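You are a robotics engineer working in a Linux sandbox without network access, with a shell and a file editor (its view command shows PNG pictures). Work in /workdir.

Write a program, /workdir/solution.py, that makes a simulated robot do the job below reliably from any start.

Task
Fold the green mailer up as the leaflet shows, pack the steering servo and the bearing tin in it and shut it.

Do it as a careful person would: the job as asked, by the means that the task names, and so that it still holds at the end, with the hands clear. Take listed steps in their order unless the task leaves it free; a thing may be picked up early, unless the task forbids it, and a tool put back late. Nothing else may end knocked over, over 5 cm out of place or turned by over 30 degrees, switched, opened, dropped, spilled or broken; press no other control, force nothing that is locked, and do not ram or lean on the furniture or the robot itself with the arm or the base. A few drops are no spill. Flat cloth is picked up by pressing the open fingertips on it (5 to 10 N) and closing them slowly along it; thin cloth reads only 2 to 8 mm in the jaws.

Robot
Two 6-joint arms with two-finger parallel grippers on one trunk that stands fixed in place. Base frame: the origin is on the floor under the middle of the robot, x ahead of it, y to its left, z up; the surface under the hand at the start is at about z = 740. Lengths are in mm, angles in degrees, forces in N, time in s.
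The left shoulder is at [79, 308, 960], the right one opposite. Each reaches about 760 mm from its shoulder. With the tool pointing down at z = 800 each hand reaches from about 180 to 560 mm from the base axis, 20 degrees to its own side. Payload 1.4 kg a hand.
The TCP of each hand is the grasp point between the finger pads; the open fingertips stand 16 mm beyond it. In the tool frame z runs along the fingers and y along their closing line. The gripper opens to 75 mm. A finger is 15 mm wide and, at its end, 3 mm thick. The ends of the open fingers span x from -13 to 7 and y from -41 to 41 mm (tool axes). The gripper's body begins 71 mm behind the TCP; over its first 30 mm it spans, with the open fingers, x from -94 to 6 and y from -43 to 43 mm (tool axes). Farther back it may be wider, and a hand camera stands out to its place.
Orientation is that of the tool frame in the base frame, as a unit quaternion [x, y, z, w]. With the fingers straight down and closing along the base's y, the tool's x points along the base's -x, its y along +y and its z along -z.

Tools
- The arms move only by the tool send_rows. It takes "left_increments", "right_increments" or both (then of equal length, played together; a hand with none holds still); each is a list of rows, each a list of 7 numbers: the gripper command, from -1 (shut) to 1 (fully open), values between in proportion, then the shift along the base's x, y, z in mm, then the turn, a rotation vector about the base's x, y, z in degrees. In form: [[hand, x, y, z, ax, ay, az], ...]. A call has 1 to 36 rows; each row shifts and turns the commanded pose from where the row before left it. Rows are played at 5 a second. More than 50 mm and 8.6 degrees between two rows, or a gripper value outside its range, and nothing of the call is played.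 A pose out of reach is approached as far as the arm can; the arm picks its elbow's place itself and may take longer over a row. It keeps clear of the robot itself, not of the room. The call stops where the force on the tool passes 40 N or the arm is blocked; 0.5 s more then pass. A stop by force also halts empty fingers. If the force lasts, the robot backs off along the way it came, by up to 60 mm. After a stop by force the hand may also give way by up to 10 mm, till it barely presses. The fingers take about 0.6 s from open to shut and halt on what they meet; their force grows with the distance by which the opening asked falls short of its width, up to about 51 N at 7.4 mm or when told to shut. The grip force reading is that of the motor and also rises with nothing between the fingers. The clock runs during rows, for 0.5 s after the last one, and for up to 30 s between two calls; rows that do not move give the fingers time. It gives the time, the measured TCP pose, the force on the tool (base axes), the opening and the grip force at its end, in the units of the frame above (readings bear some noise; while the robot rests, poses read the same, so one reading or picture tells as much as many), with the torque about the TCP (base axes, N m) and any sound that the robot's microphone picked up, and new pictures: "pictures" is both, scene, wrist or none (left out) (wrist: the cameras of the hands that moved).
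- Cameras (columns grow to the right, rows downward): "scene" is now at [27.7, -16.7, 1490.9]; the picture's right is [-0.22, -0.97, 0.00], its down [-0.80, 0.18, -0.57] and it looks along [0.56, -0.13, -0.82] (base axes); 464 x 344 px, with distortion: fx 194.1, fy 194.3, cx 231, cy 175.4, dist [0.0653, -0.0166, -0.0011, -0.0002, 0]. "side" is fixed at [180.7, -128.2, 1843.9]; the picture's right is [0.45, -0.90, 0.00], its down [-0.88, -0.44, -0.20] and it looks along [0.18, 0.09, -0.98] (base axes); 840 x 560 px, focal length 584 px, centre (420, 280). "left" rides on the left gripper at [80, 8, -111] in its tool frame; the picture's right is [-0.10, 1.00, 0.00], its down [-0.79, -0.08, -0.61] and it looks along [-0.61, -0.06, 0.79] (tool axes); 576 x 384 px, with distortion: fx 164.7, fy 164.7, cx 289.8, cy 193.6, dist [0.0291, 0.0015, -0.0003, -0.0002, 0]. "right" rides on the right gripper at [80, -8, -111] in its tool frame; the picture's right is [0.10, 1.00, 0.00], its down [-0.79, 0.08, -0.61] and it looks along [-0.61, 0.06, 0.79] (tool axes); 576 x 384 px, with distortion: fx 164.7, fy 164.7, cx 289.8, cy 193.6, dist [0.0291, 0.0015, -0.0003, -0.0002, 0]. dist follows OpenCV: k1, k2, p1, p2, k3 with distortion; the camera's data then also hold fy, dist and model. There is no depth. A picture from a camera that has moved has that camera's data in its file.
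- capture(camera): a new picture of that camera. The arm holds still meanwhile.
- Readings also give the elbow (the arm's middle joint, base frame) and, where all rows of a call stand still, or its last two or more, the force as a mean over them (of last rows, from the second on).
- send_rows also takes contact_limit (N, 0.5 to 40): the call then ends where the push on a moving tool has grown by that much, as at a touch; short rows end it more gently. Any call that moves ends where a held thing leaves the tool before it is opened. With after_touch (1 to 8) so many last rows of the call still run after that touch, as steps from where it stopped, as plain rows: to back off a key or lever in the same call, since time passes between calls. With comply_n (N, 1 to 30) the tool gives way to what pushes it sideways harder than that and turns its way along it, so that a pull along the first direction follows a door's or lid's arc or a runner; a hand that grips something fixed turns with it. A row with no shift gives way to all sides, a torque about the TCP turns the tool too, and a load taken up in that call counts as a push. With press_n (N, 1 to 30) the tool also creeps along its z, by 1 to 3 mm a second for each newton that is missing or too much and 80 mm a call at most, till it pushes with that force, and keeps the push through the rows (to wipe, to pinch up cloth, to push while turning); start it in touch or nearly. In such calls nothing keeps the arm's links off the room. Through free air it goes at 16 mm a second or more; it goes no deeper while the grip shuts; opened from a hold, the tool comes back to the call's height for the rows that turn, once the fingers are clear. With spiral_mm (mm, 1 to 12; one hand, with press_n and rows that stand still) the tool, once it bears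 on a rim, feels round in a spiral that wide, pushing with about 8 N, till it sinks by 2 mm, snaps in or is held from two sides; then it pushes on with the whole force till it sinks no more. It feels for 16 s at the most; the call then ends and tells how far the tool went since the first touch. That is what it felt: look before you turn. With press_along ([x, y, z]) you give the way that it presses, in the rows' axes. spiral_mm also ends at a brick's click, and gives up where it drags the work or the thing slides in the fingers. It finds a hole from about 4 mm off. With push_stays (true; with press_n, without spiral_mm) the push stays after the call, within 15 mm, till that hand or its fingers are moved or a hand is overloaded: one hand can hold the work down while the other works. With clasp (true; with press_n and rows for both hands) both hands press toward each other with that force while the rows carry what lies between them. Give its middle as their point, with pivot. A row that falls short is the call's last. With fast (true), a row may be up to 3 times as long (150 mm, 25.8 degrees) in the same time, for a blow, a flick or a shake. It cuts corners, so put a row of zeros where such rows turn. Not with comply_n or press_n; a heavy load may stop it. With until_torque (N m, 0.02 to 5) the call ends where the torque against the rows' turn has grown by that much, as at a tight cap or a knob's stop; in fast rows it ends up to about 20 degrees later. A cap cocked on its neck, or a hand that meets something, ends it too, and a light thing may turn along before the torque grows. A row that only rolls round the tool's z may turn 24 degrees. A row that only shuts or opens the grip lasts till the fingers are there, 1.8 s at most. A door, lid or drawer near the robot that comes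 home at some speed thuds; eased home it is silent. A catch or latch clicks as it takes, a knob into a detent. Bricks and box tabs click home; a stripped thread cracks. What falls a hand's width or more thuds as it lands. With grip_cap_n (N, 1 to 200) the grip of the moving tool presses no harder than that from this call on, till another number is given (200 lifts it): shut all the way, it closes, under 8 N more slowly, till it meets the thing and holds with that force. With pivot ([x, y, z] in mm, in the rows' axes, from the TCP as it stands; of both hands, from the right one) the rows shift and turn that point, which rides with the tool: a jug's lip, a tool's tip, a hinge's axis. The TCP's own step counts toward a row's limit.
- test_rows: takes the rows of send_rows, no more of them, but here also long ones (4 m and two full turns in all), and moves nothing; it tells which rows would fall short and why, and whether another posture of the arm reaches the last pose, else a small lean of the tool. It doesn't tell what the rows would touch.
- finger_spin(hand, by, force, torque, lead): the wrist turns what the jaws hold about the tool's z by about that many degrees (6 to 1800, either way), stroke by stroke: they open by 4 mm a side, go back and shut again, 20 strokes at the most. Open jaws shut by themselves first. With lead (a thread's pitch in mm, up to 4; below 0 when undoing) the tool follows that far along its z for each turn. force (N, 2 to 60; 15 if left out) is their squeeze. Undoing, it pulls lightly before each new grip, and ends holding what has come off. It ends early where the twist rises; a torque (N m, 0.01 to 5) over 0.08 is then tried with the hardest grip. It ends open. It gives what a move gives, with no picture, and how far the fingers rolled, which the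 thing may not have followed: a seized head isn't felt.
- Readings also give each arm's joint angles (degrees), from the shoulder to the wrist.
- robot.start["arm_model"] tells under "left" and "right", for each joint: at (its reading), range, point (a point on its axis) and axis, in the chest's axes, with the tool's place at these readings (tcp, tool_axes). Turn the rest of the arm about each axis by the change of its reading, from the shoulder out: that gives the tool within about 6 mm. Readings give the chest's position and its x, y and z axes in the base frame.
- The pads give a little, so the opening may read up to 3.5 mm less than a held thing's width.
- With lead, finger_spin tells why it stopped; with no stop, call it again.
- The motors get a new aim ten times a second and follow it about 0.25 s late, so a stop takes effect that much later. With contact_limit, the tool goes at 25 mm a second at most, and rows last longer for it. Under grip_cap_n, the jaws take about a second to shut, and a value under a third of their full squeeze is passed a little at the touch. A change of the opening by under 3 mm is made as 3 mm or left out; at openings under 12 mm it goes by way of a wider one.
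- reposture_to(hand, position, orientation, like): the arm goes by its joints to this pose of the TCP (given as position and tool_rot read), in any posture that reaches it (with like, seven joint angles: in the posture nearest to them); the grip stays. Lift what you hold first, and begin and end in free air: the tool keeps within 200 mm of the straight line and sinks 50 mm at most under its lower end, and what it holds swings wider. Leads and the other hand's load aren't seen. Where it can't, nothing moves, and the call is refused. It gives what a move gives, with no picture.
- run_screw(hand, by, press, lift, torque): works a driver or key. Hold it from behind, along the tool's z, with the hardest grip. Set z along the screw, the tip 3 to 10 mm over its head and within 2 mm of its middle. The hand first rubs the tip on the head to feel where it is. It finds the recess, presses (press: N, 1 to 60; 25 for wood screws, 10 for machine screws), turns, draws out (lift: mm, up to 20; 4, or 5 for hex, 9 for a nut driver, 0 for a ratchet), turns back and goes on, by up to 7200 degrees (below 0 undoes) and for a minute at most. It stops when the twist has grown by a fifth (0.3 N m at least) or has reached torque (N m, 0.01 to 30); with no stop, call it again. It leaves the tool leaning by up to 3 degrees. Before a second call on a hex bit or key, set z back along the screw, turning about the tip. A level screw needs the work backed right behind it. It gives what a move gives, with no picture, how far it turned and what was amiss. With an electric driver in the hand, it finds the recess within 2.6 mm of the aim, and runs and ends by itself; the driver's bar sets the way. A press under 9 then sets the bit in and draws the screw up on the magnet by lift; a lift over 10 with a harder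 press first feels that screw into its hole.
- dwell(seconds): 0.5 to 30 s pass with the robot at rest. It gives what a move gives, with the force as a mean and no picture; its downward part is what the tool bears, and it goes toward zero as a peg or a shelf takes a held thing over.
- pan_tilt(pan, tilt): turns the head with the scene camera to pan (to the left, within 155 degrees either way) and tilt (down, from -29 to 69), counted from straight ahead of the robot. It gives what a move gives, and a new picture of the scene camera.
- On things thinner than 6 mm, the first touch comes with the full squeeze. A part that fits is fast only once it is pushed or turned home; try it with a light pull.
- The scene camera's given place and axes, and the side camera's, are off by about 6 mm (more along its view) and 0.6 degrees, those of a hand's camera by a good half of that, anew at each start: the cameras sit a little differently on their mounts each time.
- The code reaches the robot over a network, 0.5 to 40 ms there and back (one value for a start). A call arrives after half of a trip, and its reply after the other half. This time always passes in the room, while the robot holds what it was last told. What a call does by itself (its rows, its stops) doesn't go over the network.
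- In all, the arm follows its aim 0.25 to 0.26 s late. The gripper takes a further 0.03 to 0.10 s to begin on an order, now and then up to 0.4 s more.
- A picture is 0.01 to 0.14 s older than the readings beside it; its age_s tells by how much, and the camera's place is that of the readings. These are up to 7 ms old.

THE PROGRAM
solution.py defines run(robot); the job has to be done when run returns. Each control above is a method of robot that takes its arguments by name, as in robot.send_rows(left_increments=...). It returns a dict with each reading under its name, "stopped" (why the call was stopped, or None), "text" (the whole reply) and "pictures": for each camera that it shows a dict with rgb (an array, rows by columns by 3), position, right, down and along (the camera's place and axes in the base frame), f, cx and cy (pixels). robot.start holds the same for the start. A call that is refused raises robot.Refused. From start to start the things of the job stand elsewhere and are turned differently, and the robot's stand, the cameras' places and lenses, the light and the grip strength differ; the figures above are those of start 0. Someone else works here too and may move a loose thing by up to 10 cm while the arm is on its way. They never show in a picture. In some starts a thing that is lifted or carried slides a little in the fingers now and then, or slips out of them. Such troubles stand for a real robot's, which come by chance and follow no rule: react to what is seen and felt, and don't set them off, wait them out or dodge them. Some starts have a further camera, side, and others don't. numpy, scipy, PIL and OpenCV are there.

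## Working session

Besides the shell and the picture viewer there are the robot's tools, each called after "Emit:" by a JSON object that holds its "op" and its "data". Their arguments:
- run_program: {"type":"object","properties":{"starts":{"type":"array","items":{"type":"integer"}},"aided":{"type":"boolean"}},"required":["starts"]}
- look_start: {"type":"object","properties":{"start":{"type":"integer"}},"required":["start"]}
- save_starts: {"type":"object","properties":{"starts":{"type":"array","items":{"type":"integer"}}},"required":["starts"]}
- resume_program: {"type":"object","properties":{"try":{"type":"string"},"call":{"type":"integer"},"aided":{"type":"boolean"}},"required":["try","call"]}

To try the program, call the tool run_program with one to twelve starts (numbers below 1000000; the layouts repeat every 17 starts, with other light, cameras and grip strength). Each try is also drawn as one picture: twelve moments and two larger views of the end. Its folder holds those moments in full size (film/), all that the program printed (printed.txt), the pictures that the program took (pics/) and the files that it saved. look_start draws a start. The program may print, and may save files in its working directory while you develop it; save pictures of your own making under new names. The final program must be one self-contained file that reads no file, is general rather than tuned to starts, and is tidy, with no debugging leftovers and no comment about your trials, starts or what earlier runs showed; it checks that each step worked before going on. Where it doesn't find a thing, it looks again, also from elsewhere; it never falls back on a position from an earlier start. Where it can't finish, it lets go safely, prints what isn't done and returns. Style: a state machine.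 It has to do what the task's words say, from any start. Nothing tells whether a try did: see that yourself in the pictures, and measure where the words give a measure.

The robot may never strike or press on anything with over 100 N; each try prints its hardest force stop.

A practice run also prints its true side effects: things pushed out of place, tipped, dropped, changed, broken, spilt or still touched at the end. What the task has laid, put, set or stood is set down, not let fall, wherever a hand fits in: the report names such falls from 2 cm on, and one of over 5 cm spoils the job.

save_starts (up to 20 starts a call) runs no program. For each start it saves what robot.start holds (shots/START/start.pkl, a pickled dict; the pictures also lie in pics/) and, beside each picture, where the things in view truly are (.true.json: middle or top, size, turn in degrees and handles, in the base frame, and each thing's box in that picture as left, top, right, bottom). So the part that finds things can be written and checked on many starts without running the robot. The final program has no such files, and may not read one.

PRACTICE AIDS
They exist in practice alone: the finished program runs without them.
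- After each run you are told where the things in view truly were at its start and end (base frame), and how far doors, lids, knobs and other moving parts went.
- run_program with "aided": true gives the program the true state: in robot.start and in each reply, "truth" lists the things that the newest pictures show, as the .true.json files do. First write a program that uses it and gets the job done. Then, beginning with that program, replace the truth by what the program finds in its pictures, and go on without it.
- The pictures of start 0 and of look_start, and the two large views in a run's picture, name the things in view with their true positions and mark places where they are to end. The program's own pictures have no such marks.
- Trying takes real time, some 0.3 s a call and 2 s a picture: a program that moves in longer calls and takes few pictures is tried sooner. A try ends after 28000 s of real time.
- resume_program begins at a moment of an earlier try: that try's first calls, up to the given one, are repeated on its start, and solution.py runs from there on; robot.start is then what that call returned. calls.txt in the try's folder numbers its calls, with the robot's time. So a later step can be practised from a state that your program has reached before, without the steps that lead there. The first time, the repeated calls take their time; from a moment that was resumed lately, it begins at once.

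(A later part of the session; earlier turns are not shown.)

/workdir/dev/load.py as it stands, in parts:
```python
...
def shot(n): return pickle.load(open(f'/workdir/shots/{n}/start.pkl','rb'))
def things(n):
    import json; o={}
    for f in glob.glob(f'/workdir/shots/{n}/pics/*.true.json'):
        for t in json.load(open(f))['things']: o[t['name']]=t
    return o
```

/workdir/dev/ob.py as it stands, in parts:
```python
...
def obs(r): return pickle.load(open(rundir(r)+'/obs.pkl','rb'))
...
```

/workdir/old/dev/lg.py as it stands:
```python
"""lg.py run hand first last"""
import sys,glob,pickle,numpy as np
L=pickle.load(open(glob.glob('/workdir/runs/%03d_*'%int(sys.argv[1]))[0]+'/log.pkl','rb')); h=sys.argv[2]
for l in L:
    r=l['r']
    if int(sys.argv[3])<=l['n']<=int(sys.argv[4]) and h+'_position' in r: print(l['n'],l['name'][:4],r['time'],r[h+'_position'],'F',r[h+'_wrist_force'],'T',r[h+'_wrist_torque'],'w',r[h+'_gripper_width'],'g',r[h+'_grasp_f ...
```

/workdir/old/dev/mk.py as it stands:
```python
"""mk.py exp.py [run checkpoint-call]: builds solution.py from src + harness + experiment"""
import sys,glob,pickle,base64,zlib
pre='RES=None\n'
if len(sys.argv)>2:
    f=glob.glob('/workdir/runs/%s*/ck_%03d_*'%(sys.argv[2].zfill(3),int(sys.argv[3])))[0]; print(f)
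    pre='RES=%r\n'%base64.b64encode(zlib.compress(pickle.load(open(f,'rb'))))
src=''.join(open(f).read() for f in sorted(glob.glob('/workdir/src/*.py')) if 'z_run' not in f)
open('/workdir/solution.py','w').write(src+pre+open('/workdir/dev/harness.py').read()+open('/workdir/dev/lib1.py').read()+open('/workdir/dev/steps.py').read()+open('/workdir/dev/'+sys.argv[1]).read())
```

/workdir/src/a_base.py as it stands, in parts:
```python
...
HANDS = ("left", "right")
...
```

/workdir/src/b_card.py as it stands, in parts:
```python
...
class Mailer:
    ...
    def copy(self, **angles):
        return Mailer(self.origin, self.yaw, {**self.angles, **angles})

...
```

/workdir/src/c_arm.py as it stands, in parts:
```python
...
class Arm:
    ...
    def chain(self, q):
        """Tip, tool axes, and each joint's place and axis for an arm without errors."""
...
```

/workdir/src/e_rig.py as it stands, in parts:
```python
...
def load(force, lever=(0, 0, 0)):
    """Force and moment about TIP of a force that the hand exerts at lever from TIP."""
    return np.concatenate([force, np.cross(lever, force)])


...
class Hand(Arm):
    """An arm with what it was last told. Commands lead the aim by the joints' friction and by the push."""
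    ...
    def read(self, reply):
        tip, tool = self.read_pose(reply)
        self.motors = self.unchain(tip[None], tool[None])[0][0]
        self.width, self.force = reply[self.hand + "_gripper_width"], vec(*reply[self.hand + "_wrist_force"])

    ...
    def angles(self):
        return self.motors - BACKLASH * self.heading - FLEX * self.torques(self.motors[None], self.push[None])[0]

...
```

```bash
cd /workdir && cat dev/harness.py dev/mk.py dev/sum.py dev/ed.py; ls dev; ls runs | tail -20
```

```text
# ---- dev harness
import pickle,base64,zlib,traceback,sys,io,types
np.set_printoptions(precision=1,suppress=True,linewidth=170)
LOG=[]
def say(*a): LOG.append(' '.join(map(str,a)))
def fmt(v): return '('+','.join('%.0f'%x for x in v)+')'
class Tap:
    def __init__(s,robot):
        s.r=robot; s.start=robot.start; s.Refused=robot.Refused; s.n=0; s.log=[]; s.truth={}; s.gauge=None; s.obs=[]; s.eat(robot.start,'start',{})
    def eat(s,r,name,k):
        for x in r.get('truth') or []: s.truth[x['name']]=dict(x,n=s.n)
        st=[f for f in traceback.extract_stack() if f.name not in('f','eat','go','move','play','take','<listcomp>','run','dev_step','step','<module>') and 'solution' in f.filename]
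        s.log.append(dict(n=s.n,name=name,at='>'.join(f.name for f in st[-3:]),r={a:b for a,b in r.items() if a not in('pictures','text','arm_model')},rows=len(k.get('left_increments') or k.get('right_increments') or [])))
    def __getattr__(s,name):
        if name.startswith('__'): raise AttributeError(name)
        def f(**k):
            r=getattr(s.r,name)(**k); s.n+=1; s.eat(r,name,k)
            if r.get('heard'): say('    %d heard'%s.n,r['heard'])
            if r.get('stopped'): say('    %d'%s.n,s.log[-1]['at'],r['stopped'][8:80])
            return r
        return f
    def true_mailer(s):
        m=s.truth['green mailer']; o=Mailer([*m['centre'][:2],740],m['yaw'])
        for n,t in s.truth.items():
            if 'now' in t:
                w=n[13:].replace('wall top','top').replace(' wall','').replace('lid wing','wing').replace(' flap','').split()
                o.angles['_'.join(w[1:])+w[0][0].upper() if w[0] in('left','right') else w[0]]=t['now']
        return o
class _U(pickle.Unpickler):
    def find_class(s,mod,name): return globals()[name] if mod=='sol' else super().find_class(mod,name)
def ab(c): return c.replace('front_ear','fe').replace('back_ear','be').replace('outer','o').replace('inner','i').replace('wing','w').replace('top','t')
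def compare(job,tag=''):
    tap=job.rig.robot; m=job.mailer; last=tap.__dict__.setdefault('last',{})
    if 'green mailer' not in tap.truth: return say('   ',tag,fmt(m.origin),'%.0f'%m.yaw,' '.join('%s=%.0f'%(ab(c),a) for c,a in m.angles.items() if abs(a)>3))
    t=tap.true_mailer()
    if tap.gauge is None: tap.gauge=(m.origin-t.origin,wrap(m.yaw-t.yaw),t.origin); say('    gauge',tap.gauge[0],'%.1f'%tap.gauge[1])
    e=m.origin-tap.gauge[0]-tap.gauge[2]-turn(EZ,tap.gauge[1])@(t.origin-tap.gauge[2]); out=''
    for c in CREASES:
        if abs(t.angles[c]-last.get(c,0))>2.5 or abs(m.angles[c]-t.angles[c])>(15 if 'ear' in c else 5): out+=' %s=%.0f(%+.0f)'%(ab(c),t.angles[c],m.angles[c]-t.angles[c]); last[c]=t.angles[c]
    tl=tap.truth['green mailer']['tilt']
    say('   ',tag,fmt(m.origin[:2]),'%.0f'%m.yaw,'e'+fmt(e[:2]),'%.1f'%(wrap(m.yaw-t.yaw)-tap.gauge[1]),('TILT%.0f'%tl if tl>1 else '')+out)
def rep(job,tag,*hands):
    tap=job.rig.robot; m=job.mailer; out=''; last=tap.__dict__.setdefault('last',{})
    for h in hands:
        tap.capture(camera=h.hand); tip,tool=h.now()
        out+=' %s%s e%s r%s F%s w%.0f'%(h.mark,fmt(m.to_own(tip)),fmt((tip-h.aimed()[0])@m.axes),fmt(to_rotvec(tool@h.aimed()[1].T)@m.axes),fmt(h.force@m.axes),h.width)
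    t=tap.true_mailer()
    for c in CREASES:
        if abs(t.angles[c]-last.get(c,0))>1.5: out+=' %s=%.0f'%(ab(c),t.angles[c]); last[c]=t.angles[c]
    say('     ',tap.n,tag,out,fmt(t.origin[:2]),'%.0f'%t.yaw,'t%.0f'%tap.truth['green mailer']['tilt'])
STOP=lambda job: False
TRACE=()
def install():
    mod=types.ModuleType('sol'); sys.modules['sol']=mod
    for c in (Job,Rig,Hand,Mailer,Way,Thing,Table): c.__module__='sol'; setattr(mod,c.__name__,c)
    obs,spot,conf,go=Bench.observe,Thing.spot,Bench.confirm,Bench.go
    survey,look=Rig.survey,Rig.look
    def noted(f,cam):
        def g(rig,*a):
            v=f(rig,*a); v.n=rig.robot.n; rig.robot.obs.append(('view',v.n,cam or a[0].hand,v.position,v.axes)); return v
        return g
    Rig.survey,Rig.look=noted(survey,'scene'),noted(look,None)
    global recognise
    rec=recognise
    def recognise(guess,views,*a):
        TAP.obs.append(('observe',TAP.n,len(views),[(g.origin,g.yaw,dict(g.angles)) for g in guess],dict(TAP.truth),TAP.gauge,a)); return rec(guess,views,*a)
    def observe(job,*hands):
        try: return obs(job,*hands)
        finally: compare(job)
    def confirm(job,hand):
        m=job.mailer; job.rig.robot.obs.append(('confirm',job.rig.robot.n+1,(m.origin,m.yaw,dict(m.angles)))); conf(job,hand)
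    def spot_(th,view,around,span,*a):
        ok=spot(th,view,around,span,*a); t=TAP.truth.get(th.name)
        TAP.obs.append(('spot',view.n,th.name,around,span,t,TAP.gauge))
        if span!=130 or not ok: say('    spot',view.n,th.name[:5],span,'%.2f'%th.match,fmt(th.place[:2]) if ok else None,('e'+fmt((th.place-t['centre']-(TAP.gauge or [0])[0])[:2])+' %.0f'%((th.yaw-t['yaw']+90)%180-90)*(not th.round)) if ok and t else '')
        return ok
    def go_(job,hand,*w,**o):
        go(job,hand,*w,**o); f=sys._getframe(1)
        if f.f_code.co_name in TRACE: rep(job,'%s:%d'%(f.f_code.co_name,f.f_lineno-f.f_code.co_firstlineno),hand)
    Bench.observe,Bench.confirm,Thing.spot,Bench.go=observe,confirm,spot_,go_
    command,read=Hand.command,Hand.read
    def command_(h,q,*a):
        out=command(h,q,*a); c=h.unchain(out[-1][0][None],out[-1][1][None])[0][0]
        TAP.obs.append(('cmd',TAP.n+1,h.hand,h.aim.copy(),c,h.heading.copy(),h.push.copy(),sys._getframe(3).f_code.co_name,len(q))); return out
    Hand.command=command_
def dev_step(job):
    tap=job.rig.robot; name=job.state[0]; job.rig.robot=None
    pickle.dump(zlib.compress(pickle.dumps((tap.n,tap.truth,tap.gauge,job))),open('ck_%04d_%s.pkl'%(tap.n,name),'wb')) if job.table else None; job.rig.robot=tap
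    if name!='inspect': say(tap.n,name,*[getattr(a,'hand',None) or getattr(a,'name',None) or '' for a in job.state[1:]])
    job.state=job.step(*job.state)
    if name=='learn' and job.table: say('    table',job.table.near,job.table.far); compare(job)
def run(robot):
    global TAP,print
    TAP=tap=Tap(robot); install(); real=print; print=lambda *a:say('  !!',tap.n,*a)
    try:
        if RES:
            tap.n,tap.truth,tap.gauge,job=_U(io.BytesIO(zlib.decompress(base64.b64decode(RES[min(RES,key=lambda k:norm(vec(*k)-vec(robot.start['time'],*robot.start['left_position'],*robot.start['right_position'])))])))).load(); job.rig.robot=tap; tap.log[0]['n']=tap.n; globals().get('patch',id)(job)
            tap.last=dict(tap.true_mailer().angles) if tap.truth else {}
        else: job=Job(tap)
        if 'experiment' in globals(): experiment(job)
        else:
            while job.state[0] not in('done','give_up') and not STOP(job): dev_step(job)
            if job.state[0] not in('done','give_up'): job.state,keep=('finished',)+job.state,job.state; job.state=keep; job.rig.robot=None; pickle.dump(zlib.compress(pickle.dumps((tap.n,tap.truth,tap.gauge,job))),open('ck_%04d_end.pkl'%tap.n,'wb'))
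            else: job.finish()
            say(tap.n,'END',job.state[:2] if job.state[0]=='give_up' else job.state[0])
    except Exception: say(traceback.format_exc())
    finally:
        pickle.dump(tap.log,open('log.pkl','wb')); pickle.dump(tap.obs,open('obs.pkl','wb')); open('log.txt','w').write('\n'.join(LOG)+'\n'); real(LOG[-1][-300:])
"""mk.py [-r run.start:call ...] [-x 'python code' | -f file] | final : builds solution.py"""
import sys,glob,pickle,base64,re
a=sys.argv[1:]; files=sorted(glob.glob('/workdir/src/*.py'))
if a==['final']: open('/workdir/solution.py','w').write(''.join(open(f).read() for f in files)); sys.exit()
res={}; post=''
for x in a:
    m=re.fullmatch(r'(\d+)\.(\d+):(\d+)',x)
    if m:
        d='/workdir/runs/%03d_start%s'%(int(m[1]),m[2]); f=sorted(glob.glob(d+'/ck_%04d_*'%int(m[3])))[0]
        L=pickle.load(open(d+'/log.pkl','rb')); l=[l['r'] for l in L if l['n']<=int(m[3]) and 'left_position' in l['r']][-1]
        res[(l['time'],*l['left_position'],*l['right_position'])]=base64.b64encode(pickle.load(open(f,'rb')))
if '-f' in a: post+=open(a[a.index('-f')+1]).read()
if '-x' in a: post+=a[a.index('-x')+1]+'\n'
open('/workdir/solution.py','w').write(''.join(open(f).read() for f in files if 'z_run' not in f)+'RES=%r\n'%res+open('/workdir/dev/harness.py').read()+post)
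"""sum.py run: short logs"""
import sys,glob,re
for d in sorted(glob.glob('/workdir/runs/%03d_*'%int(sys.argv[1])),key=lambda d:int(d.split('start')[1])):
    out=[]; 
    for l in open(d+'/log.txt').read().split('\n'):
        m=re.match(r'(\d+) (\w+) ?(\w*)',l)
        if m: out.append('%s:%s%s'%(m[1],m[2].replace('crack_','c').replace('fold_','f').replace('make_',''),m[3][:1].upper() if m[2]!='END' else l[l.index('END')+3:]))
        elif '!!' in l: 'is folded' in l or out.append('\n   !!'+l[5:].replace('the force on the tool passed its limit at','')[:85]+'\n  ')
        elif 'Traceback' in l or 'Error' in l: out.append('\n'+l)
        elif 'table' in l: out.append('T'+l[10:].replace('.0','').replace(' ','-'))
        elif 'spot' in l:
            w=l.split()
            if float(w[4])<.55: out.append('[%s %s %s]'%(w[2][0],w[3],w[4]))
        elif 'heard' in l:
            if 'click, click' not in l: out.append('['+l.strip()+']')
        else:
            bad=[x for x in re.findall(r'(\w+=-?\d+\(([+-]\d+)\))',l) if abs(int(x[1]))>(14 if x[0][1]=='e' else 7)]; e=re.search(r' e\((-?\d+),(-?\d+)\)',l); t=re.search(r'TILT(\d+)',l)
            if bad or (e and max(abs(int(e[1])),abs(int(e[2])))>4) or (t and int(t[1])>4): out.append('['+' '.join([x[0] for x in bad]+[e[0].strip()]*bool(e)+([t[0]] if t else []))+']')
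    print(d.split('_')[1],' '.join(out))
def sub(f,a,b):
    import glob
    f=glob.glob('/workdir/src/%s*'%f)[0] if len(f)==1 else f
    s=open(f).read(); assert s.count(a)==1,(f,a,s.count(a)); open(f,'w').write(s.replace(a,b))
cam.py
dry.py
ed.py
fit0.py
geo.py
harness.py
kin.py
lg.py
load.py
mk.py
ob.py
orient.py
plan.py
reg.py
reobs.py
replay.py
sheet.py
sum.py
058_start15
059_start15
060_start15
061_start15
062_start0
062_start2
062_start3
062_start5
063_start0
064_start0
065_start1
065_start10
065_start14
065_start16
065_start2
065_start4
065_start6
065_start7
066_start16
067_start14
```

```bash
cd /workdir && cat dev/load.py dev/dry.py tmp/t1.py; python3 - <<'E'
exec(open('/workdir/dev/load.py').read())
for n in range(17):
    s=shot(n); t=things(n)
    print(n,[round(v) for v in s['left_position']],[round(v) for v in s['right_position']],{k[:8]:([round(x) for x in v['centre'][:2]],round(v.get('yaw',0))) for k,v in t.items() if 'centre' in v and not k.startswith('green mailer') and 'now' not in v})
E
```

```text
import glob,pickle,sys,time
for f in sorted(glob.glob('/workdir/src/*.py')): exec(compile(open(f).read(),f,'exec'))
np.set_printoptions(precision=1,suppress=True,linewidth=170)
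def shot(n): return pickle.load(open(f'/workdir/shots/{n}/start.pkl','rb'))
def things(n):
    import json; o={}
    for f in glob.glob(f'/workdir/shots/{n}/pics/*.true.json'):
        for t in json.load(open(f))['things']: o[t['name']]=t
    return o
"""dry.py layouts [last-state]: kinematic run of the whole state machine; prints tight gaps"""
import traceback
exec(open('/workdir/dev/load.py').read()); exec(open('/workdir/dev/geo.py').read())
job_=None; NEAR={6:260,9:245,10:305,12:305,4:255,7:230}; FAR={0:710,5:585,14:590,16:585,13:630,3:630}
found={}; EXPECT={}; LOW={}
_b=Bench.behind
def behind(s,crease,angle,*a,**k):
    w=_b(s,crease,angle,*a,**k); EXPECT[id(w.tip)]=(w,s.mailer.copy(**{crease:angle})); return w
Bench.behind=behind
_c=cradle
def cradle(m,*a):
    w=_c(m,*a); EXPECT[id(w.tip)]=(w,m.copy()); return w
def where():
    st=[f for f in traceback.extract_stack() if '/src/' in f.filename and f.name not in('go','step','run')]; return '>'.join(f.name for f in st[:3])+':%d'%st[min(2,len(st)-1)].lineno
def dry_move(self,paths,pace=30,swing=7,**o):
    tr={h:h.trace(w,pace,swing) for h,w in paths.items()}; n=max(len(t[0]) for t in tr.values()); W=where(); m=JOB.mailer
    ms=None
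    for h,ways in paths.items():
        if any(id(w.tip) in EXPECT for w in ways):
            ms=[];cur=m
            for i,w in enumerate(ways):
                cur=EXPECT.get(id(w.tip),(0,cur))[1]; ms+=[cur]*(len(h.trace(ways[:i+1],pace,swing)[0])-len(ms))
    free=ms or not any(abs(t[2]).max()>0 for t in tr.values()) or 'withdraw' in W or 'park' in W or 'stand_by' in W
    def note(k,v,i):
        lim=45 if k=='pair' else 25 if 'body' in k else 5 if '.J' in k else -1 if 'tip' in k else 10
        if v<lim and v<found.get((W,k),(1e9,))[0]: found[W,k]=(v,i,n,N)
    for i in range(n):
        cl={}
        if ms: m=ms[min(i,len(ms)-1)]
        for h in self.hands:
            q,op,pu=[a[min(i,len(a)-1)] for a in tr[h]] if h in tr else (h.aim,h.opening,h.push)
            tip,tool=[a[0] for a in h.pose(q[None])]
            qc=q+(SOFTNESS+FLEX)*h.torques(q[None],pu[None])[0]; tc,Rc=[a[0] for a in h.chain(qc[None])[:2]]
            cl[h]=cloud(h,tc,Rc,op); s=h.mark
            if h not in tr: continue
            rm=np.minimum(qc-h.limits[:,0],h.limits[:,1]-qc); note(s+'.J%d'%(rm.argmin()+1),rm.min(),i); note(s+'.body',body_gap(cl[h]),i)
            c=cloud(h,tip,tool,op); hh=np.r_[hand_pts(tip,tool,op)[1],np.full(11,300)]
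            note(s+'.table',((c[0][:,2]-c[1]-740)[hh>25]).min(),i)
            if JOB.table: note(s+'.leaflet',(JOB.table.far+.2*(c[0][:,2]-740)-c[0][:,0]-c[1])[(abs(c[0][:,1])<300)&(c[0][:,2]<1050)].min(initial=99),i)
            for th in JOB.things:
                if th.place is not None and 'pack' not in W and 'clear' not in W and not JOB.is_packed(th): note(s+'.'+th.name[:5],(np.hypot(np.maximum(norm(c[0][:,:2]-th.place[:2],axis=1)-28,0),np.maximum(c[0][:,2]-760,0))-c[1]).min(),i)
            lo=c[0][c[0][:,2]-c[1]<768]
            if len(lo): k=W.split('>')[0].split(':')[0]; LOW[k]=max(LOW.get(k,(0,0)),tuple(abs(lo[abs(lo[:,1]).argmax()][1::-1]).round()))
            if m and free:
              for nm,(R_,t) in m.placements().items():
                if all(abs(m.angles[k])<1 for k in lineage(nm)): continue
                d=poly_dist((c[0]-t)@R_,PANELS[nm][3])-c[1]; note(s+'.'+nm,d[hh>25].min(),i)
                if any(k in W for k in('approach','withdraw','stand_by','park','pack')): note(s+'.tip-'+nm,d[hh<=25].min()-8,i)
        note('pair',pair_gap(*cl.values()),i)
    for h,t in tr.items():
        h.aim,h.opening,h.push=t[0][-1],t[1][-1],t[2][-1]; h.motors=h.aim+FLEX*h.torques(h.aim[None],h.push[None])[0]; h.heading=np.zeros(6)
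        h.width=JOB.held[1].width if JOB.held else max(h.opening,3)
    self.heard='click, click'
Rig.move=dry_move; Rig.settle=Rig.wait=Rig.look=Rig.survey=lambda *a,**k:None
Bench.confirm=lambda *a:None; Bench.observe=lambda job,*hands: job.stand_by(*hands)
def spot(th,*a): return True
Thing.spot=spot
def learn(job):
    T=things(N); job.park(*job.hands); t=T['green mailer']; job.mailer=Mailer([*t['centre'][:2],740],t['yaw'])
    for th in job.things: th.place=vec(*T[th.name]['centre'][:2],740); th.yaw=T[th.name]['yaw']
    job.table=tb=Table.__new__(Table); tb.near=NEAR.get(N,190); tb.far=FAR.get(N,700); tb.grid=level_grid(*FIELD,740,5); tb.room=np.full(tb.grid.shape[:2],99.)
Job.learn=learn
ROUTES={}; _r=Bench.route
def route(job,hand,b,f,l,a):
    w=_r(job,hand,b,f,l,a); c=job.clearance(hand,w); d=len(w)>len(b)+len(a)+2
    if d or c<15: ROUTES.setdefault(where().split(':')[0],[]).append('%d%s %.0f>%.0f%s'%(N,hand.mark,job.clearance(hand,[*b,f,l,*a]),c,tuple(map(int,(w[len(b)+1].tip-f.tip)[::2])) if d else ''))
    return w
Bench.route=route
def recover(job): return ('give_up',)
Job.recover=recover
class Fake:
    Refused=KeyError
for N in eval(sys.argv[1]):
    f=Fake(); f.start=shot(N); JOB=Job(f); seq=[]
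    while JOB.state[0] not in('done','give_up',*sys.argv[2:]):
        if JOB.state[0]!='inspect': seq.append(JOB.state[0])
        JOB.state=JOB.step(*JOB.state)
    print(N,' '.join(seq),JOB.state[0])
by={}
for (W,k),(v,i,n,N) in found.items(): by.setdefault(W,[]).append('%s %.0f@%d/%d#%d'%(k,v,i,n,N))
for W,l in by.items(): print(' ',W,'; '.join(l))
print({k:tuple(map(int,v)) for k,v in LOW.items() if v[0]>250})

for k,v in ROUTES.items(): print('   route',k,v)
exec(open('/workdir/dev/ob.py').read())
ims=[]
for r in sys.argv[1:]:
    job=ck(r); O=obs(r); n=[o for o in O if o[0]=='spot'][0][1]; v=view(r,n,O); t=job.table
    top=np.dstack([top_view(v,v.rgb[...,c],t.grid) for c in (2,1,0)]).astype('uint8')
    room=cv2.cvtColor(np.clip(t.room*2+40*(t.room>0),0,255).astype('uint8'),cv2.COLOR_GRAY2BGR)
    ims+=[cv2.resize(i[::-1,::-1],None,fx=2,fy=2) for i in (top,room)]
sheet(ims,2)
0 [373, 447, 945] [216, -511, 974] {'steering': ([473, 240], -125), 'bearing ': ([466, -376], -86), 'yellow p': ([703, 457], 0), 'blue pha': ([704, 367], 0), 'first le': ([728, 412], -90)}
1 [264, 64, 1000] [270, -577, 954] {'steering': ([400, 230], -81), 'bearing ': ([402, -412], -112)}
2 [312, 246, 1024] [269, -46, 985] {'steering': ([431, 402], -120), 'bearing ': ([463, -229], -66)}
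3 [240, 490, 1006] [315, -104, 975] {'steering': ([428, 345], -89), 'bearing ': ([385, -256], -71)}
4 [311, 117, 953] [302, -138, 998] {'steering': ([515, 274], -80), 'bearing ': ([532, -377], -70)}
5 [285, 273, 986] [271, -19, 952] {'steering': ([334, 384], -64), 'bearing ': ([353, -258], -113)}
6 [283, 436, 993] [242, -489, 994] {'steering': ([493, 266], -95), 'bearing ': ([521, -368], -95)}
7 [261, 586, 953] [263, -67, 1006] {'steering': ([474, 420], -112), 'bearing ': ([490, -228], -78)}
8 [305, 385, 949] [299, -258, 1026] {'steering': ([484, 186], -83), 'bearing ': ([458, -413], -96)}
9 [308, 544, 953] [321, -86, 954] {'steering': ([495, 320], -89), 'bearing ': ([527, -296], -124)}
10 [295, 404, 949] [316, -236, 952] {'steering': ([536, 174], -95), 'bearing ': ([562, -459], -107)}
11 [224, 494, 1022] [290, -420, 951] {'steering': ([480, 342], -82), 'bearing ': ([436, -275], -84)}
12 [335, 509, 954] [315, -533, 953] {'steering': ([559, 279], -104), 'bearing ': ([525, -394], -75)}
13 [294, 157, 984] [317, -99, 953] {'steering': ([380, 336], -76), 'bearing ': ([379, -312], -120)}
14 [290, 163, 988] [310, -120, 952] {'steering': ([337, 376], -106), 'bearing ': ([358, -277], -97)}
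15 [326, 81, 952] [289, -566, 957] {'steering': ([481, 223], -75), 'bearing ': ([467, -410], -74)}
16 [356, 174, 953] [360, -161, 952] {'steering': ([349, 315], -114), 'bearing ': ([337, -327], -58)}
```

```bash
cd /workdir && export OMP_NUM_THREADS=1 && python3 - <<'E'
exec(open('/workdir/dev/load.py').read())
h=Hand('right',shot(0)); q=h.motors[None]; tip,tool,pl,ax=h.chain(q)
for p in pl[0]: print((p-tip[0])@tool[0])
print(h.limits)
E
cat dev/lg.py tmp/t4.py; python3 dev/sum.py 65
```

```text
[159.3 209.4  38.8]
[145.5 194.9  -2.1]
[ 133.3  180.3 -265.4]
[ -42.7   -0.3 -256.3]
[ -70.5  -28.4 -182.3]
[ -42.9    0.  -147. ]
[[-148.  173.]
 [ -88.  118.]
 [   2.  175.]
 [ -88.   88.]
 [   2.  178.]
 [-118.  118.]]
"""lg.py run hand first last"""
import sys,glob,pickle,numpy as np
a=sys.argv[1].split('.'); L=pickle.load(open(glob.glob('/workdir/runs/%s_%s'%(a[0].zfill(3),'start'+a[1] if a[1:] else '*'))[0]+'/log.pkl','rb')); h=sys.argv[2]
for l in L:
    r=l['r']
    if int(sys.argv[3])<=l['n']<=int(sys.argv[4]) and h+'_position' in r: print(l['n'],l['name'][:4],r['time'],r[h+'_position'],'F',r[h+'_wrist_force'],'T',r[h+'_wrist_torque'],'w',r[h+'_gripper_width'],'g',r[h+'_grasp_force'],{k:v for k,v in r.items() if 'sound' in k or 'hear' in k},(r['stopped'] or '')[:50])
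exec(open('/workdir/dev/ob.py').read())
def tr(l,k):
    for t in l['r'].get('truth') or []:
        if t['name']=='green mailer '+k: return '%.0f'%t['now']
    return '-'
for a in sys.argv[1:]:
  for d in sorted(glob.glob('/workdir/runs/%03d_*'%int(a))):
    L=pickle.load(open(d+'/log.pkl','rb')); seen=set(); i=0
    while i<len(L):
        if 'click_side' in L[i]['at']:
            j=i
            while j<len(L) and 'click_side' in L[j]['at']: j+=1
            h=max(HANDS,key=lambda h:abs(L[j-1]['r'][h+'_position'][1]-L[i]['r'][h+'_position'][1]))
            if h not in seen:
                seen.add(h); print(d[-12:].strip('s/'),h[0],L[i]['n'],'pre:',' '.join('/'.join(tr(l,k) for k in (h+' outer wall',h+' wall top',h+' inner wall','back wall','front wall')) for l in L[i-2:i]),'|',' '.join('w%.0f,%s/%s/%s%s'%(l['r'][h+'_gripper_width'],tr(l,h+' wall top'),tr(l,h+' inner wall'),tr(l,'back wall'),'*'*l['r'].get('heard','').count('click')) for l in L[i:j-2]))
            i=j
        i+=1
start1 0:learn T190-660 46:clearS 62:slide 74:spin 91:spin 112:slide 123:spin 142:cfront 158:ffront 175:cback 192:raise_back 211:shift [tuck=1(-8) e(-0,0)] 229:fback [lid=18(-11) e(-1,0)] 244:shift 258:fearsR 281:fearsL 312:sideR 352:sideL [tL=70(+11) iL=109(-9) e(-1,1)] 391:shift [tL=53(+28) iL=64(+36) e(-1,0)] 408:sideL [tL=53(+28) iL=64(+36) e(-2,-3) TILT4] [tL=60(+21) iL=31(+64) e(-1,-0)] 441:sideL [tL=60(+21) iL=31(+53) e(-4,1) TILT2] [tL=60(+21) iL=31(-23) e(-1,1)] 473:shift [tL=60(+22) iL=31(-23) e(-2,1)] 493:sideL [tL=59(+22) iL=31(-25) e(-2,-0) TILT3] [tL=60(+21) iL=31(-24) e(-1,0)] 523:shift [tL=60(+21) iL=31(-24) e(-2,1)] 540:sideL 
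   !!542 Gave up at the step make_side. Not done: folding the box, packing the steering se
   542:END ('give_up', 'make_side')
start2 0:learn [s 600 0.50] T205-720 36:clearS 52:clearB 67:slide 78:slide 90:spin 111:spin 
   !!117 spin: the right hand can't reach [580.  75. 750.]
   117:recover 
   !!119 recover: stopped in row 18 (right hand): the arm was blocked; the commanded pose 
   119:recover 126:spin 
   !!135 spin: the right hand can't reach [581.  74. 750.]
   135:recover 
   !!137 recover: stopped in row 18 (right hand): the arm was blocked; the commanded pose 
   137:recover 144:spin 
   !!152 spin: the right hand can't reach [583.  71. 750.]
   152:recover 155:END inspect
start4 0:learn T255-750 44:clearS 61:clearB 77:slide 89:spin 112:cfront 128:ffront 150:ffront 171:cback 188:raise_back 209:shift [tuck=1(+8) e(-1,-1)] 229:fback [lid=16(-11) e(-1,-1)] 248:shift 261:fearsR 287:fearsL 311:sideR [tR=49(+29) iR=66(-55) beR=82(-55) e(-2,-1)] 354:fearsR [tR=49(+29) iR=66(-37) e(-2,-2)] 376:sideR [tR=49(+29) iR=66(-43) e(-1,-1)] 
   !!388 make_side: the right hand can't reach [ 504. -185.  852.]
   388:recover [tR=49(+35) iR=66(-43) e(-2,-1)] 395:sideR [tR=49(+35) iR=66(-50) e(-0,-1)] [tR=52(+29) iR=48(-28) e(-1,-1)] 426:sideR [tR=52(+29) iR=48(-33) e(-1,-1)] [tR=52(+29) iR=48(-28) e(-3,-0)] 455:sideR 
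   !!457 Gave up at the step make_side. Not done: folding the box, packing the steering se
   457:END ('give_up', 'make_side')
start6 0:learn T260-760 40:clearS 68:clearB 86:slide 97:spin 114:slide 125:spin 146:spin 164:cfront 180:ffront 200:cback 217:raise_back 241:shift [tuck=1(+24) e(0,1)] 258:fback [lid=19(-11) e(-1,1)] 277:shift 291:fearsR 319:fearsL 346:sideR 388:sideL 423:fwingR 443:fwingL 464:packS 488:packB 508:ctuck 526:shut 559:END done
start7 0:learn T250-775 36:clearB 53:slide 64:spin 85:cfront 99:ffront 117:cback 135:raise_back 158:shift 172:fback [lid=17(-11) e(-2,-0)] 188:shift 202:fearsR 228:fearsL 251:sideR 293:sideL 330:fwingR 347:fwingL 366:packS 392:packB 
   !!394 pack: stopped in row 3 (right hand): the arm was blocked (forearm on something ou
   394:recover 401:packB 
   !!403 pack: stopped in row 3 (right hand): the arm was blocked; the commanded pose is n
   403:recover 410:packB 
   !!412 pack: stopped in row 3 (right hand): the arm was blocked; the commanded pose is n
   412:recover 419:packB 
   !!421 pack: stopped in row 3 (right hand): the arm was blocked; the commanded pose is n
   421:recover 428:packB 
   !!430 letting go: stopped in row 9 (right hand): the arm was blocked (forearm on someth
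   
   !!432 letting go: stopped in row 7 (right hand): the arm was blocked; the commanded pos
   
   !!434 letting go: stopped in row 7 (right hand): the arm was blocked; the commanded pos
   
   !!436 letting go: stopped in row 7 (right hand): the arm was blocked (forearm on someth
   
   !!436 Gave up at the step pack. Not done: packing the bearing tin, shutting the lid.
   436:END ('give_up', 'pack')
start10 0:learn T295-810 36:clearS 51:slide 63:slide 74:spin 98:cfront 114:ffront 134:cback 151:raise_back 174:shift 191:fback [lid=15(-11) e(1,0)] 210:shift 226:fearsR 258:fearsL 284:sideR 327:sideL 367:fwingR 384:fwingL 401:packS 424:packB 455:ctuck 472:shut 504:END done
start14 0:learn T185-570 46:clearS 62:clearB 80:spin 102:slide 115:cfront 131:ffront 153:cback 172:raise_back 199:shift 212:fback [lid=12(-11) e(0,-1)] 231:shift 247:fearsR 273:fearsL 301:sideR 342:sideR 372:sideR 405:shift 423:sideR 452:sideR 
   !!454 Gave up at the step make_side. Not done: folding the box, packing the steering se
   454:END ('give_up', 'make_side')
start16 0:learn T180-580 46:clearS 61:clearB 79:slide 91:slide 103:spin 124:slide 137:spin 158:cfront 174:ffront 195:cback 210:raise_back 234:shift 254:fback [lid=16(-11) e(-1,1)] 269:shift 283:fearsR 310:fearsL 336:sideR [tR=51(+30) iR=65(+13) e(1,0)] 378:sideR [tR=51(+30) e(0,-1)] [tR=51(+30) iR=63(-28) e(-1,0)] 410:shift [tR=51(+30) iR=63(-28) e(-1,1)] 427:sideR [tR=51(+30) iR=63(-31) e(-0,-0)] [tR=51(+30) iR=63(-28) e(-1,0)] 460:sideR [tR=51(+30) iR=63(-35) e(-0,-1)] [tR=51(+30) iR=63(-28) beR=84(+16) e(-1,0)] 491:sideR 
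   !!493 Gave up at the step make_side. Not done: folding the box, packing the steering se
   493:END ('give_up', 'make_side')
```

```bash
cd /workdir && export OMP_NUM_THREADS=1 && cat dev/ob.py && cat > tmp/s1.py <<'E'
exec(open('/workdir/dev/load.py').read())
import glob
seqs=[]
for d in sorted(glob.glob('/workdir/runs/065_*')):
    L={l['n']:l for l in pickle.load(open(d+'/log.pkl','rb'))}; O=[o for o in pickle.load(open(d+'/obs.pkl','rb')) if o[0]=='cmd']
    st=shot(int(d.split('start')[1])%17); H={h:Hand(h,st) for h in HANDS}
    cur=None
    for _,n,h,aim,c,head,push,caller,rows in O:
        if 'settle' not in L.get(n,{}).get('at',''): cur=None; continue
        hd=H[h]; hd.read(L[n]['r']); hd.heading=head; hd.push=push
        e=norm(hd.chain(hd.angles[None])[0]-hd.chain(aim[None])[0])
        if rows==1: cur=[]; seqs.append((d[-7:],n,h,L[n]['at'],cur))
        if cur is not None: cur.append((e,aim-hd.angles,head,c,hd.motors.copy()))
pickle.dump(seqs,open('/workdir/tmp/seqs.pkl','wb'))
print(len(seqs),Counter(len(s[4]) for s in seqs))
for k in range(5):
    e=np.array([s[4][k][0] for s in seqs if len(s[4])>k]); print(k,len(e),np.percentile(e,[10,50,90,100]))
e=np.array([s[4][-1][0] for s in seqs]); print('final',np.percentile(e,[10,50,90,95,100]))
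np.set_printoptions(precision=2)
k=0
for s in seqs:
    if len(s[4])>=4 and k<7:
        k+=1; print(s[:4])
        for i,(e,lack,head,c,m) in enumerate(s[4]): print('   %.1f'%e,'lack',lack,'h',head.round(0),'dc',(c-s[4][i-1][3]) if i else '')
E
python3 tmp/s1.py
```

```text
exec(open('/workdir/dev/load.py').read())
import json
def rundir(r):
    a=str(r).split('.'); return glob.glob('/workdir/runs/%s_%s'%(a[0].zfill(3),'start'+a[1] if a[1:] else '*'))[0]
def obs(r): return pickle.load(open(rundir(r)+'/obs.pkl','rb'))
def base(r):
    L=pickle.load(open(rundir(r)+'/log.pkl','rb')); return L[0]['n']
_P={}
def picfile(r,n):
    if r not in _P:
        L=pickle.load(open(rundir(r)+'/log.pkl','rb')); ns=[l['n'] for l in L if l['name'] in('capture','pan_tilt')]
        fs=sorted(glob.glob(rundir(r)+'/pics/*.png'),key=lambda f:int(f.split('/')[-1].split('_')[0])); _P[r]=dict(zip(ns[::-1],fs[::-1]))
    return _P[r][n]
def view(r,n,O=None):
    _,_,cam,pos,axes=next(o for o in O or obs(r) if o[0]=='view' and o[1]==n)
    f=picfile(r,n); j=json.load(open(f[:-3]+'json'))
    j=j.get('camera',j) if isinstance(j.get('camera'),dict) else j
    v=View(dict(j,rgb=cv2.imread(f)[...,::-1].copy())); v.position,v.axes=pos,axes; v.cam=cam; v.n=n; return v
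def draw(v,*ms,s=1.5,ev=False):
    im=(255*(v.rgb[...,::-1]/255)**.75).astype('uint8') if not ev else cv2.cvtColor(((v.evidence+1)*127).astype('uint8'),cv2.COLOR_GRAY2BGR)
    im=cv2.resize(im,None,fx=s,fy=s,interpolation=cv2.INTER_CUBIC)
    for m,c in zip(ms,[(0,0,255),(255,0,255),(0,255,255)]):
        for o in m.outlines(): cv2.polylines(im,[np.round(((v.project(o)+.5)*s-.5)*8).astype(np.int32)],True,c,1,cv2.LINE_AA,3)
    cv2.putText(im,str(v.n),(4,16),0,.55,(0,0,255),2); return im
def sheet(ims,n=2,f='/workdir/tmp/a.png'):
    H=max(i.shape[0] for i in ims); W=max(i.shape[1] for i in ims)
    ims=[np.pad(i,((0,H-i.shape[0]),(0,W-i.shape[1]),(0,0))) for i in ims]; ims+=[0*ims[0]]*(-len(ims)%n)
    cv2.imwrite(f,np.vstack([np.hstack(ims[i:i+n]) for i in range(0,len(ims),n)]))
def truth_of(T,gauge):
    exec(open('/workdir/dev/harness.py').read().split('class _U')[0],globals()); t=Tap.__new__(Tap); t.__dict__['truth']=T; m=t.true_mailer()
    return Mailer(gauge[0]+gauge[2]+turn(EZ,gauge[1])@(m.origin-gauge[2]),m.yaw+gauge[1],m.angles)
def ck(r,n=None):
    import types,zlib,io
    mod=types.ModuleType('sol'); sys.modules['sol']=mod
    for c in (Job,Rig,Hand,Mailer,Way,Thing,Table): setattr(mod,c.__name__,c)
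    f=sorted(glob.glob(rundir(r)+('/ck_*' if n is None else '/ck_%04d_*'%n)))[0]
    return pickle.loads(zlib.decompress(pickle.load(open(f,'rb'))))[3]
256 Counter({5: 72, 1: 68, 2: 57, 3: 40, 4: 19})
0 256 [ 1.5  2.9  5.5 11.3]
1 188 [1.1 2.5 5.5 7.7]
2 131 [1.  2.3 5.1 9.1]
3 91 [1.  2.5 4.8 8.3]
4 72 [1.  2.8 5.9 8.9]
final [0.8 1.6 3.7 4.7 8.9]
('_start1', 99, 'left', 'spin>descend>settle')
   4.3 lack [-0.16  0.81 -0.67 -0.12 -0.49 -0.09] h [ 1.  1. -1.  1.  1.  1.] dc 
   2.0 lack [-0.01 -0.25  0.5  -0.48  0.61  0.21] h [-1.  1. -1. -1. -1. -1.] dc [-1.17  0.81 -0.67 -2.03 -2.14 -1.62]
   3.2 lack [ 0.04 -0.09  0.21  0.38 -0.51 -0.08] h [-1. -1.  1. -1.  1.  1.] dc [-0.   -2.35  2.   -0.47  2.21  1.71]
   3.8 lack [ 0.04 -0.28 -0.17  0.26  0.46  0.05] h [-1. -1.  1.  1. -1. -1.] dc [ 0.   -0.09  0.21  2.16 -2.17 -1.65]
   3.9 lack [ 0.07 -0.37  0.21 -0.25 -0.29  0.25] h [-1. -1. -1.  1.  1. -1.] dc [-0.   -0.28 -1.86  0.27  2.15 -0.  ]
('_start1', 146, 'left', 'crack_front>descend>settle')
   6.2 lack [-0.42  0.26  0.05  0.04  0.58 -0.43] h [ 1.  1.  1. -1. -1.  1.] dc 
   6.0 lack [ 0.36  0.2  -1.13  1.08 -0.5   0.66] h [-1.  1.  1. -1.  1. -1.] dc [-1.21  0.25  0.01  0.02  2.2  -1.65]
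   2.2 lack [-0.01 -0.03  0.08 -0.48  0.34  0.08] h [ 1.  1. -1.  1. -1.  1.] dc [ 1.28  0.2  -2.21  2.44 -2.17  1.88]
   6.8 lack [-0.09 -0.35 -0.77  0.56 -0.33 -0.35] h [ 1.  1.  1. -1.  1.  1.] dc [ 0.   -0.02  1.81 -2.21  2.1   0.08]
   3.7 lack [-0.05 -0.41  0.24 -0.55  0.5   0.26] h [-1. -1. -1.  1. -1. -1.] dc [-1.18 -2.37 -2.07  2.25 -2.1  -1.76]
('_start1', 183, 'right', 'grip_front>descend>settle')
   2.2 lack [-0.29  0.27 -0.36  0.49  0.03 -0.3 ] h [ 1.  1.  1. -1.  1.  1.] dc 
   3.4 lack [ 0.23  0.01 -0.27 -0.29  0.05  0.23] h [-1.  1. -1.  1.  1. -1.] dc [-1.25  0.27 -1.94  2.21 -0.01 -1.74]
   2.6 lack [ 0.29 -0.23  0.32  0.11  0.1   0.16] h [ 1.  1. -1. -1.  1.  1.] dc [ 1.23 -0.01 -0.27 -2.14 -0.01  1.71]
   4.0 lack [-0.28 -0.18 -0.19 -0.32 -0.01 -0.28] h [ 1. -1.  1.  1.  1.  1.] dc [ 0.29 -2.34  1.93  2.05  0.25  0.17]
   2.6 lack [-0.11 -0.21  0.25  0.35 -0.17  0.09] h [-1. -1. -1. -1.  1. -1.] dc [-1.25 -0.18 -1.88 -2.15 -0.01 -1.73]
('_start1', 215, 'left', 'grip_front>descend>settle')
   3.2 lack [-0.04  0.4  -0.04  0.01 -0.39  0.1 ] h [-1.  1.  1. -1.  1. -1.] dc 
   2.3 lack [ 0.    0.24 -0.56  0.47  0.7   0.1 ] h [-1.  1.  1. -1. -1.  1.] dc [ 0.    0.4   0.    0.04 -1.82  1.66]
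   4.5 lack [ 0.01 -0.36  0.05 -0.65 -0.29 -0.23] h [-1.  1. -1.  1.  1.  1.] dc [ 0.    0.24 -2.01  2.16  2.25  0.1 ]
   2.2 lack [ 0.03 -0.44  0.36 -0.3   0.4   0.18] h [-1. -1. -1. -1. -1. -1.] dc [-0.   -2.4   0.01 -2.26 -2.09 -1.71]
   3.9 lack [-0.01 -0.27 -0.33  0.58 -0.48 -0.04] h [-1. -1.  1. -1.  1.  1.] dc [ 0.   -0.44  1.93 -0.3   2.13  1.69]
('_start1', 291, 'left', 'fold_ears>descend>settle')
   2.4 lack [ 0.19 -0.14  0.36 -0.31 -0.39  0.29] h [ 1.  1.  1. -1.  0.  1.] dc 
   4.2 lack [-0.01 -0.17 -0.54  0.18 -0.08  0.09] h [ 1. -1.  1. -1. -1.  1.] dc [ 0.19 -2.07  0.36 -0.3  -1.21  0.29]
   2.3 lack [-0.05 -0.24  0.02 -0.39  0.08 -0.05] h [ 1. -1. -1.  1. -1.  1.] dc [-0.   -0.17 -2.01  2.09 -0.09  0.09]
   2.2 lack [-0.03 -0.11 -0.12  0.58 -0.   -0.21] h [ 1. -1. -1. -1.  1.  1.] dc [-0.   -0.24  0.   -2.16  2.    0.  ]
   1.3 lack [-0.08 -0.04 -0.04  0.   -0.34 -0.17] h [ 1. -1. -1.  1.  1. -1.] dc [-0.   -0.1  -0.12  2.25 -0.01 -1.7 ]
('_start1', 300, 'left', 'fold_ears>descend>settle')
   3.4 lack [ 0.19 -0.06  0.32 -0.33 -0.61 -0.02] h [ 1.  1. -1. -1.  1.  1.] dc 
   4.1 lack [ 0.13 -0.47 -0.13 -0.2   0.06  0.04] h [ 1.  1.  1. -1. -1.  1.] dc [ 0.19  0.    1.93 -0.33 -2.22  0.  ]
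   5.2 lack [-0.07  0.09  0.29  0.57  0.46 -0.08] h [ 1. -1. -1. -1. -1.  1.] dc [ 0.13 -2.42 -1.85 -0.2  -0.    0.  ]
   3.1 lack [-0.33 -0.44  0.26 -0.4  -0.2   0.4 ] h [ 1.  1.  1.  1.  1. -1.] dc [ 0.    2.28  1.91  2.25  2.15 -1.65]
   2.8 lack [-0.33  0.19 -0.28 -0.18 -0.22 -0.2 ] h [-1. -1.  1. -1. -1.  1.] dc [-1.27 -2.41  0.26 -2.18 -2.05  1.78]
('_start1', 395, 'left', 'grip_front>descend>settle')
   2.4 lack [-0.1   0.81 -1.1   0.55 -0.31 -0.03] h [ 1.  1.  1. -1.  1.  1.] dc 
   5.6 lack [-0.1  -0.13 -0.45 -0.21  0.4  -0.42] h [-1.  1. -1.  1. -1.  1.] dc [-1.18  0.81 -2.24  2.23 -2.09  0.  ]
   2.2 lack [ 0.08 -0.08  0.07  0.19 -0.35  0.2 ] h [-1. -1. -1. -1.  1. -1.] dc [-0.1  -2.31 -0.45 -2.08  2.12 -1.79]
   1.9 lack [-0.03 -0.09  0.44 -0.48  0.36 -0.16] h [ 1. -1. -1.  1. -1.  1.] dc [ 1.17 -0.08  0.    2.09 -2.11  1.7 ]
   1.8 lack [-0.09 -0.13  0.34 -0.09 -0.66 -0.17] h [ 1. -1.  1. -1.  1. -1.] dc [-0.   -0.09  1.97 -2.19  2.11 -1.68]
```

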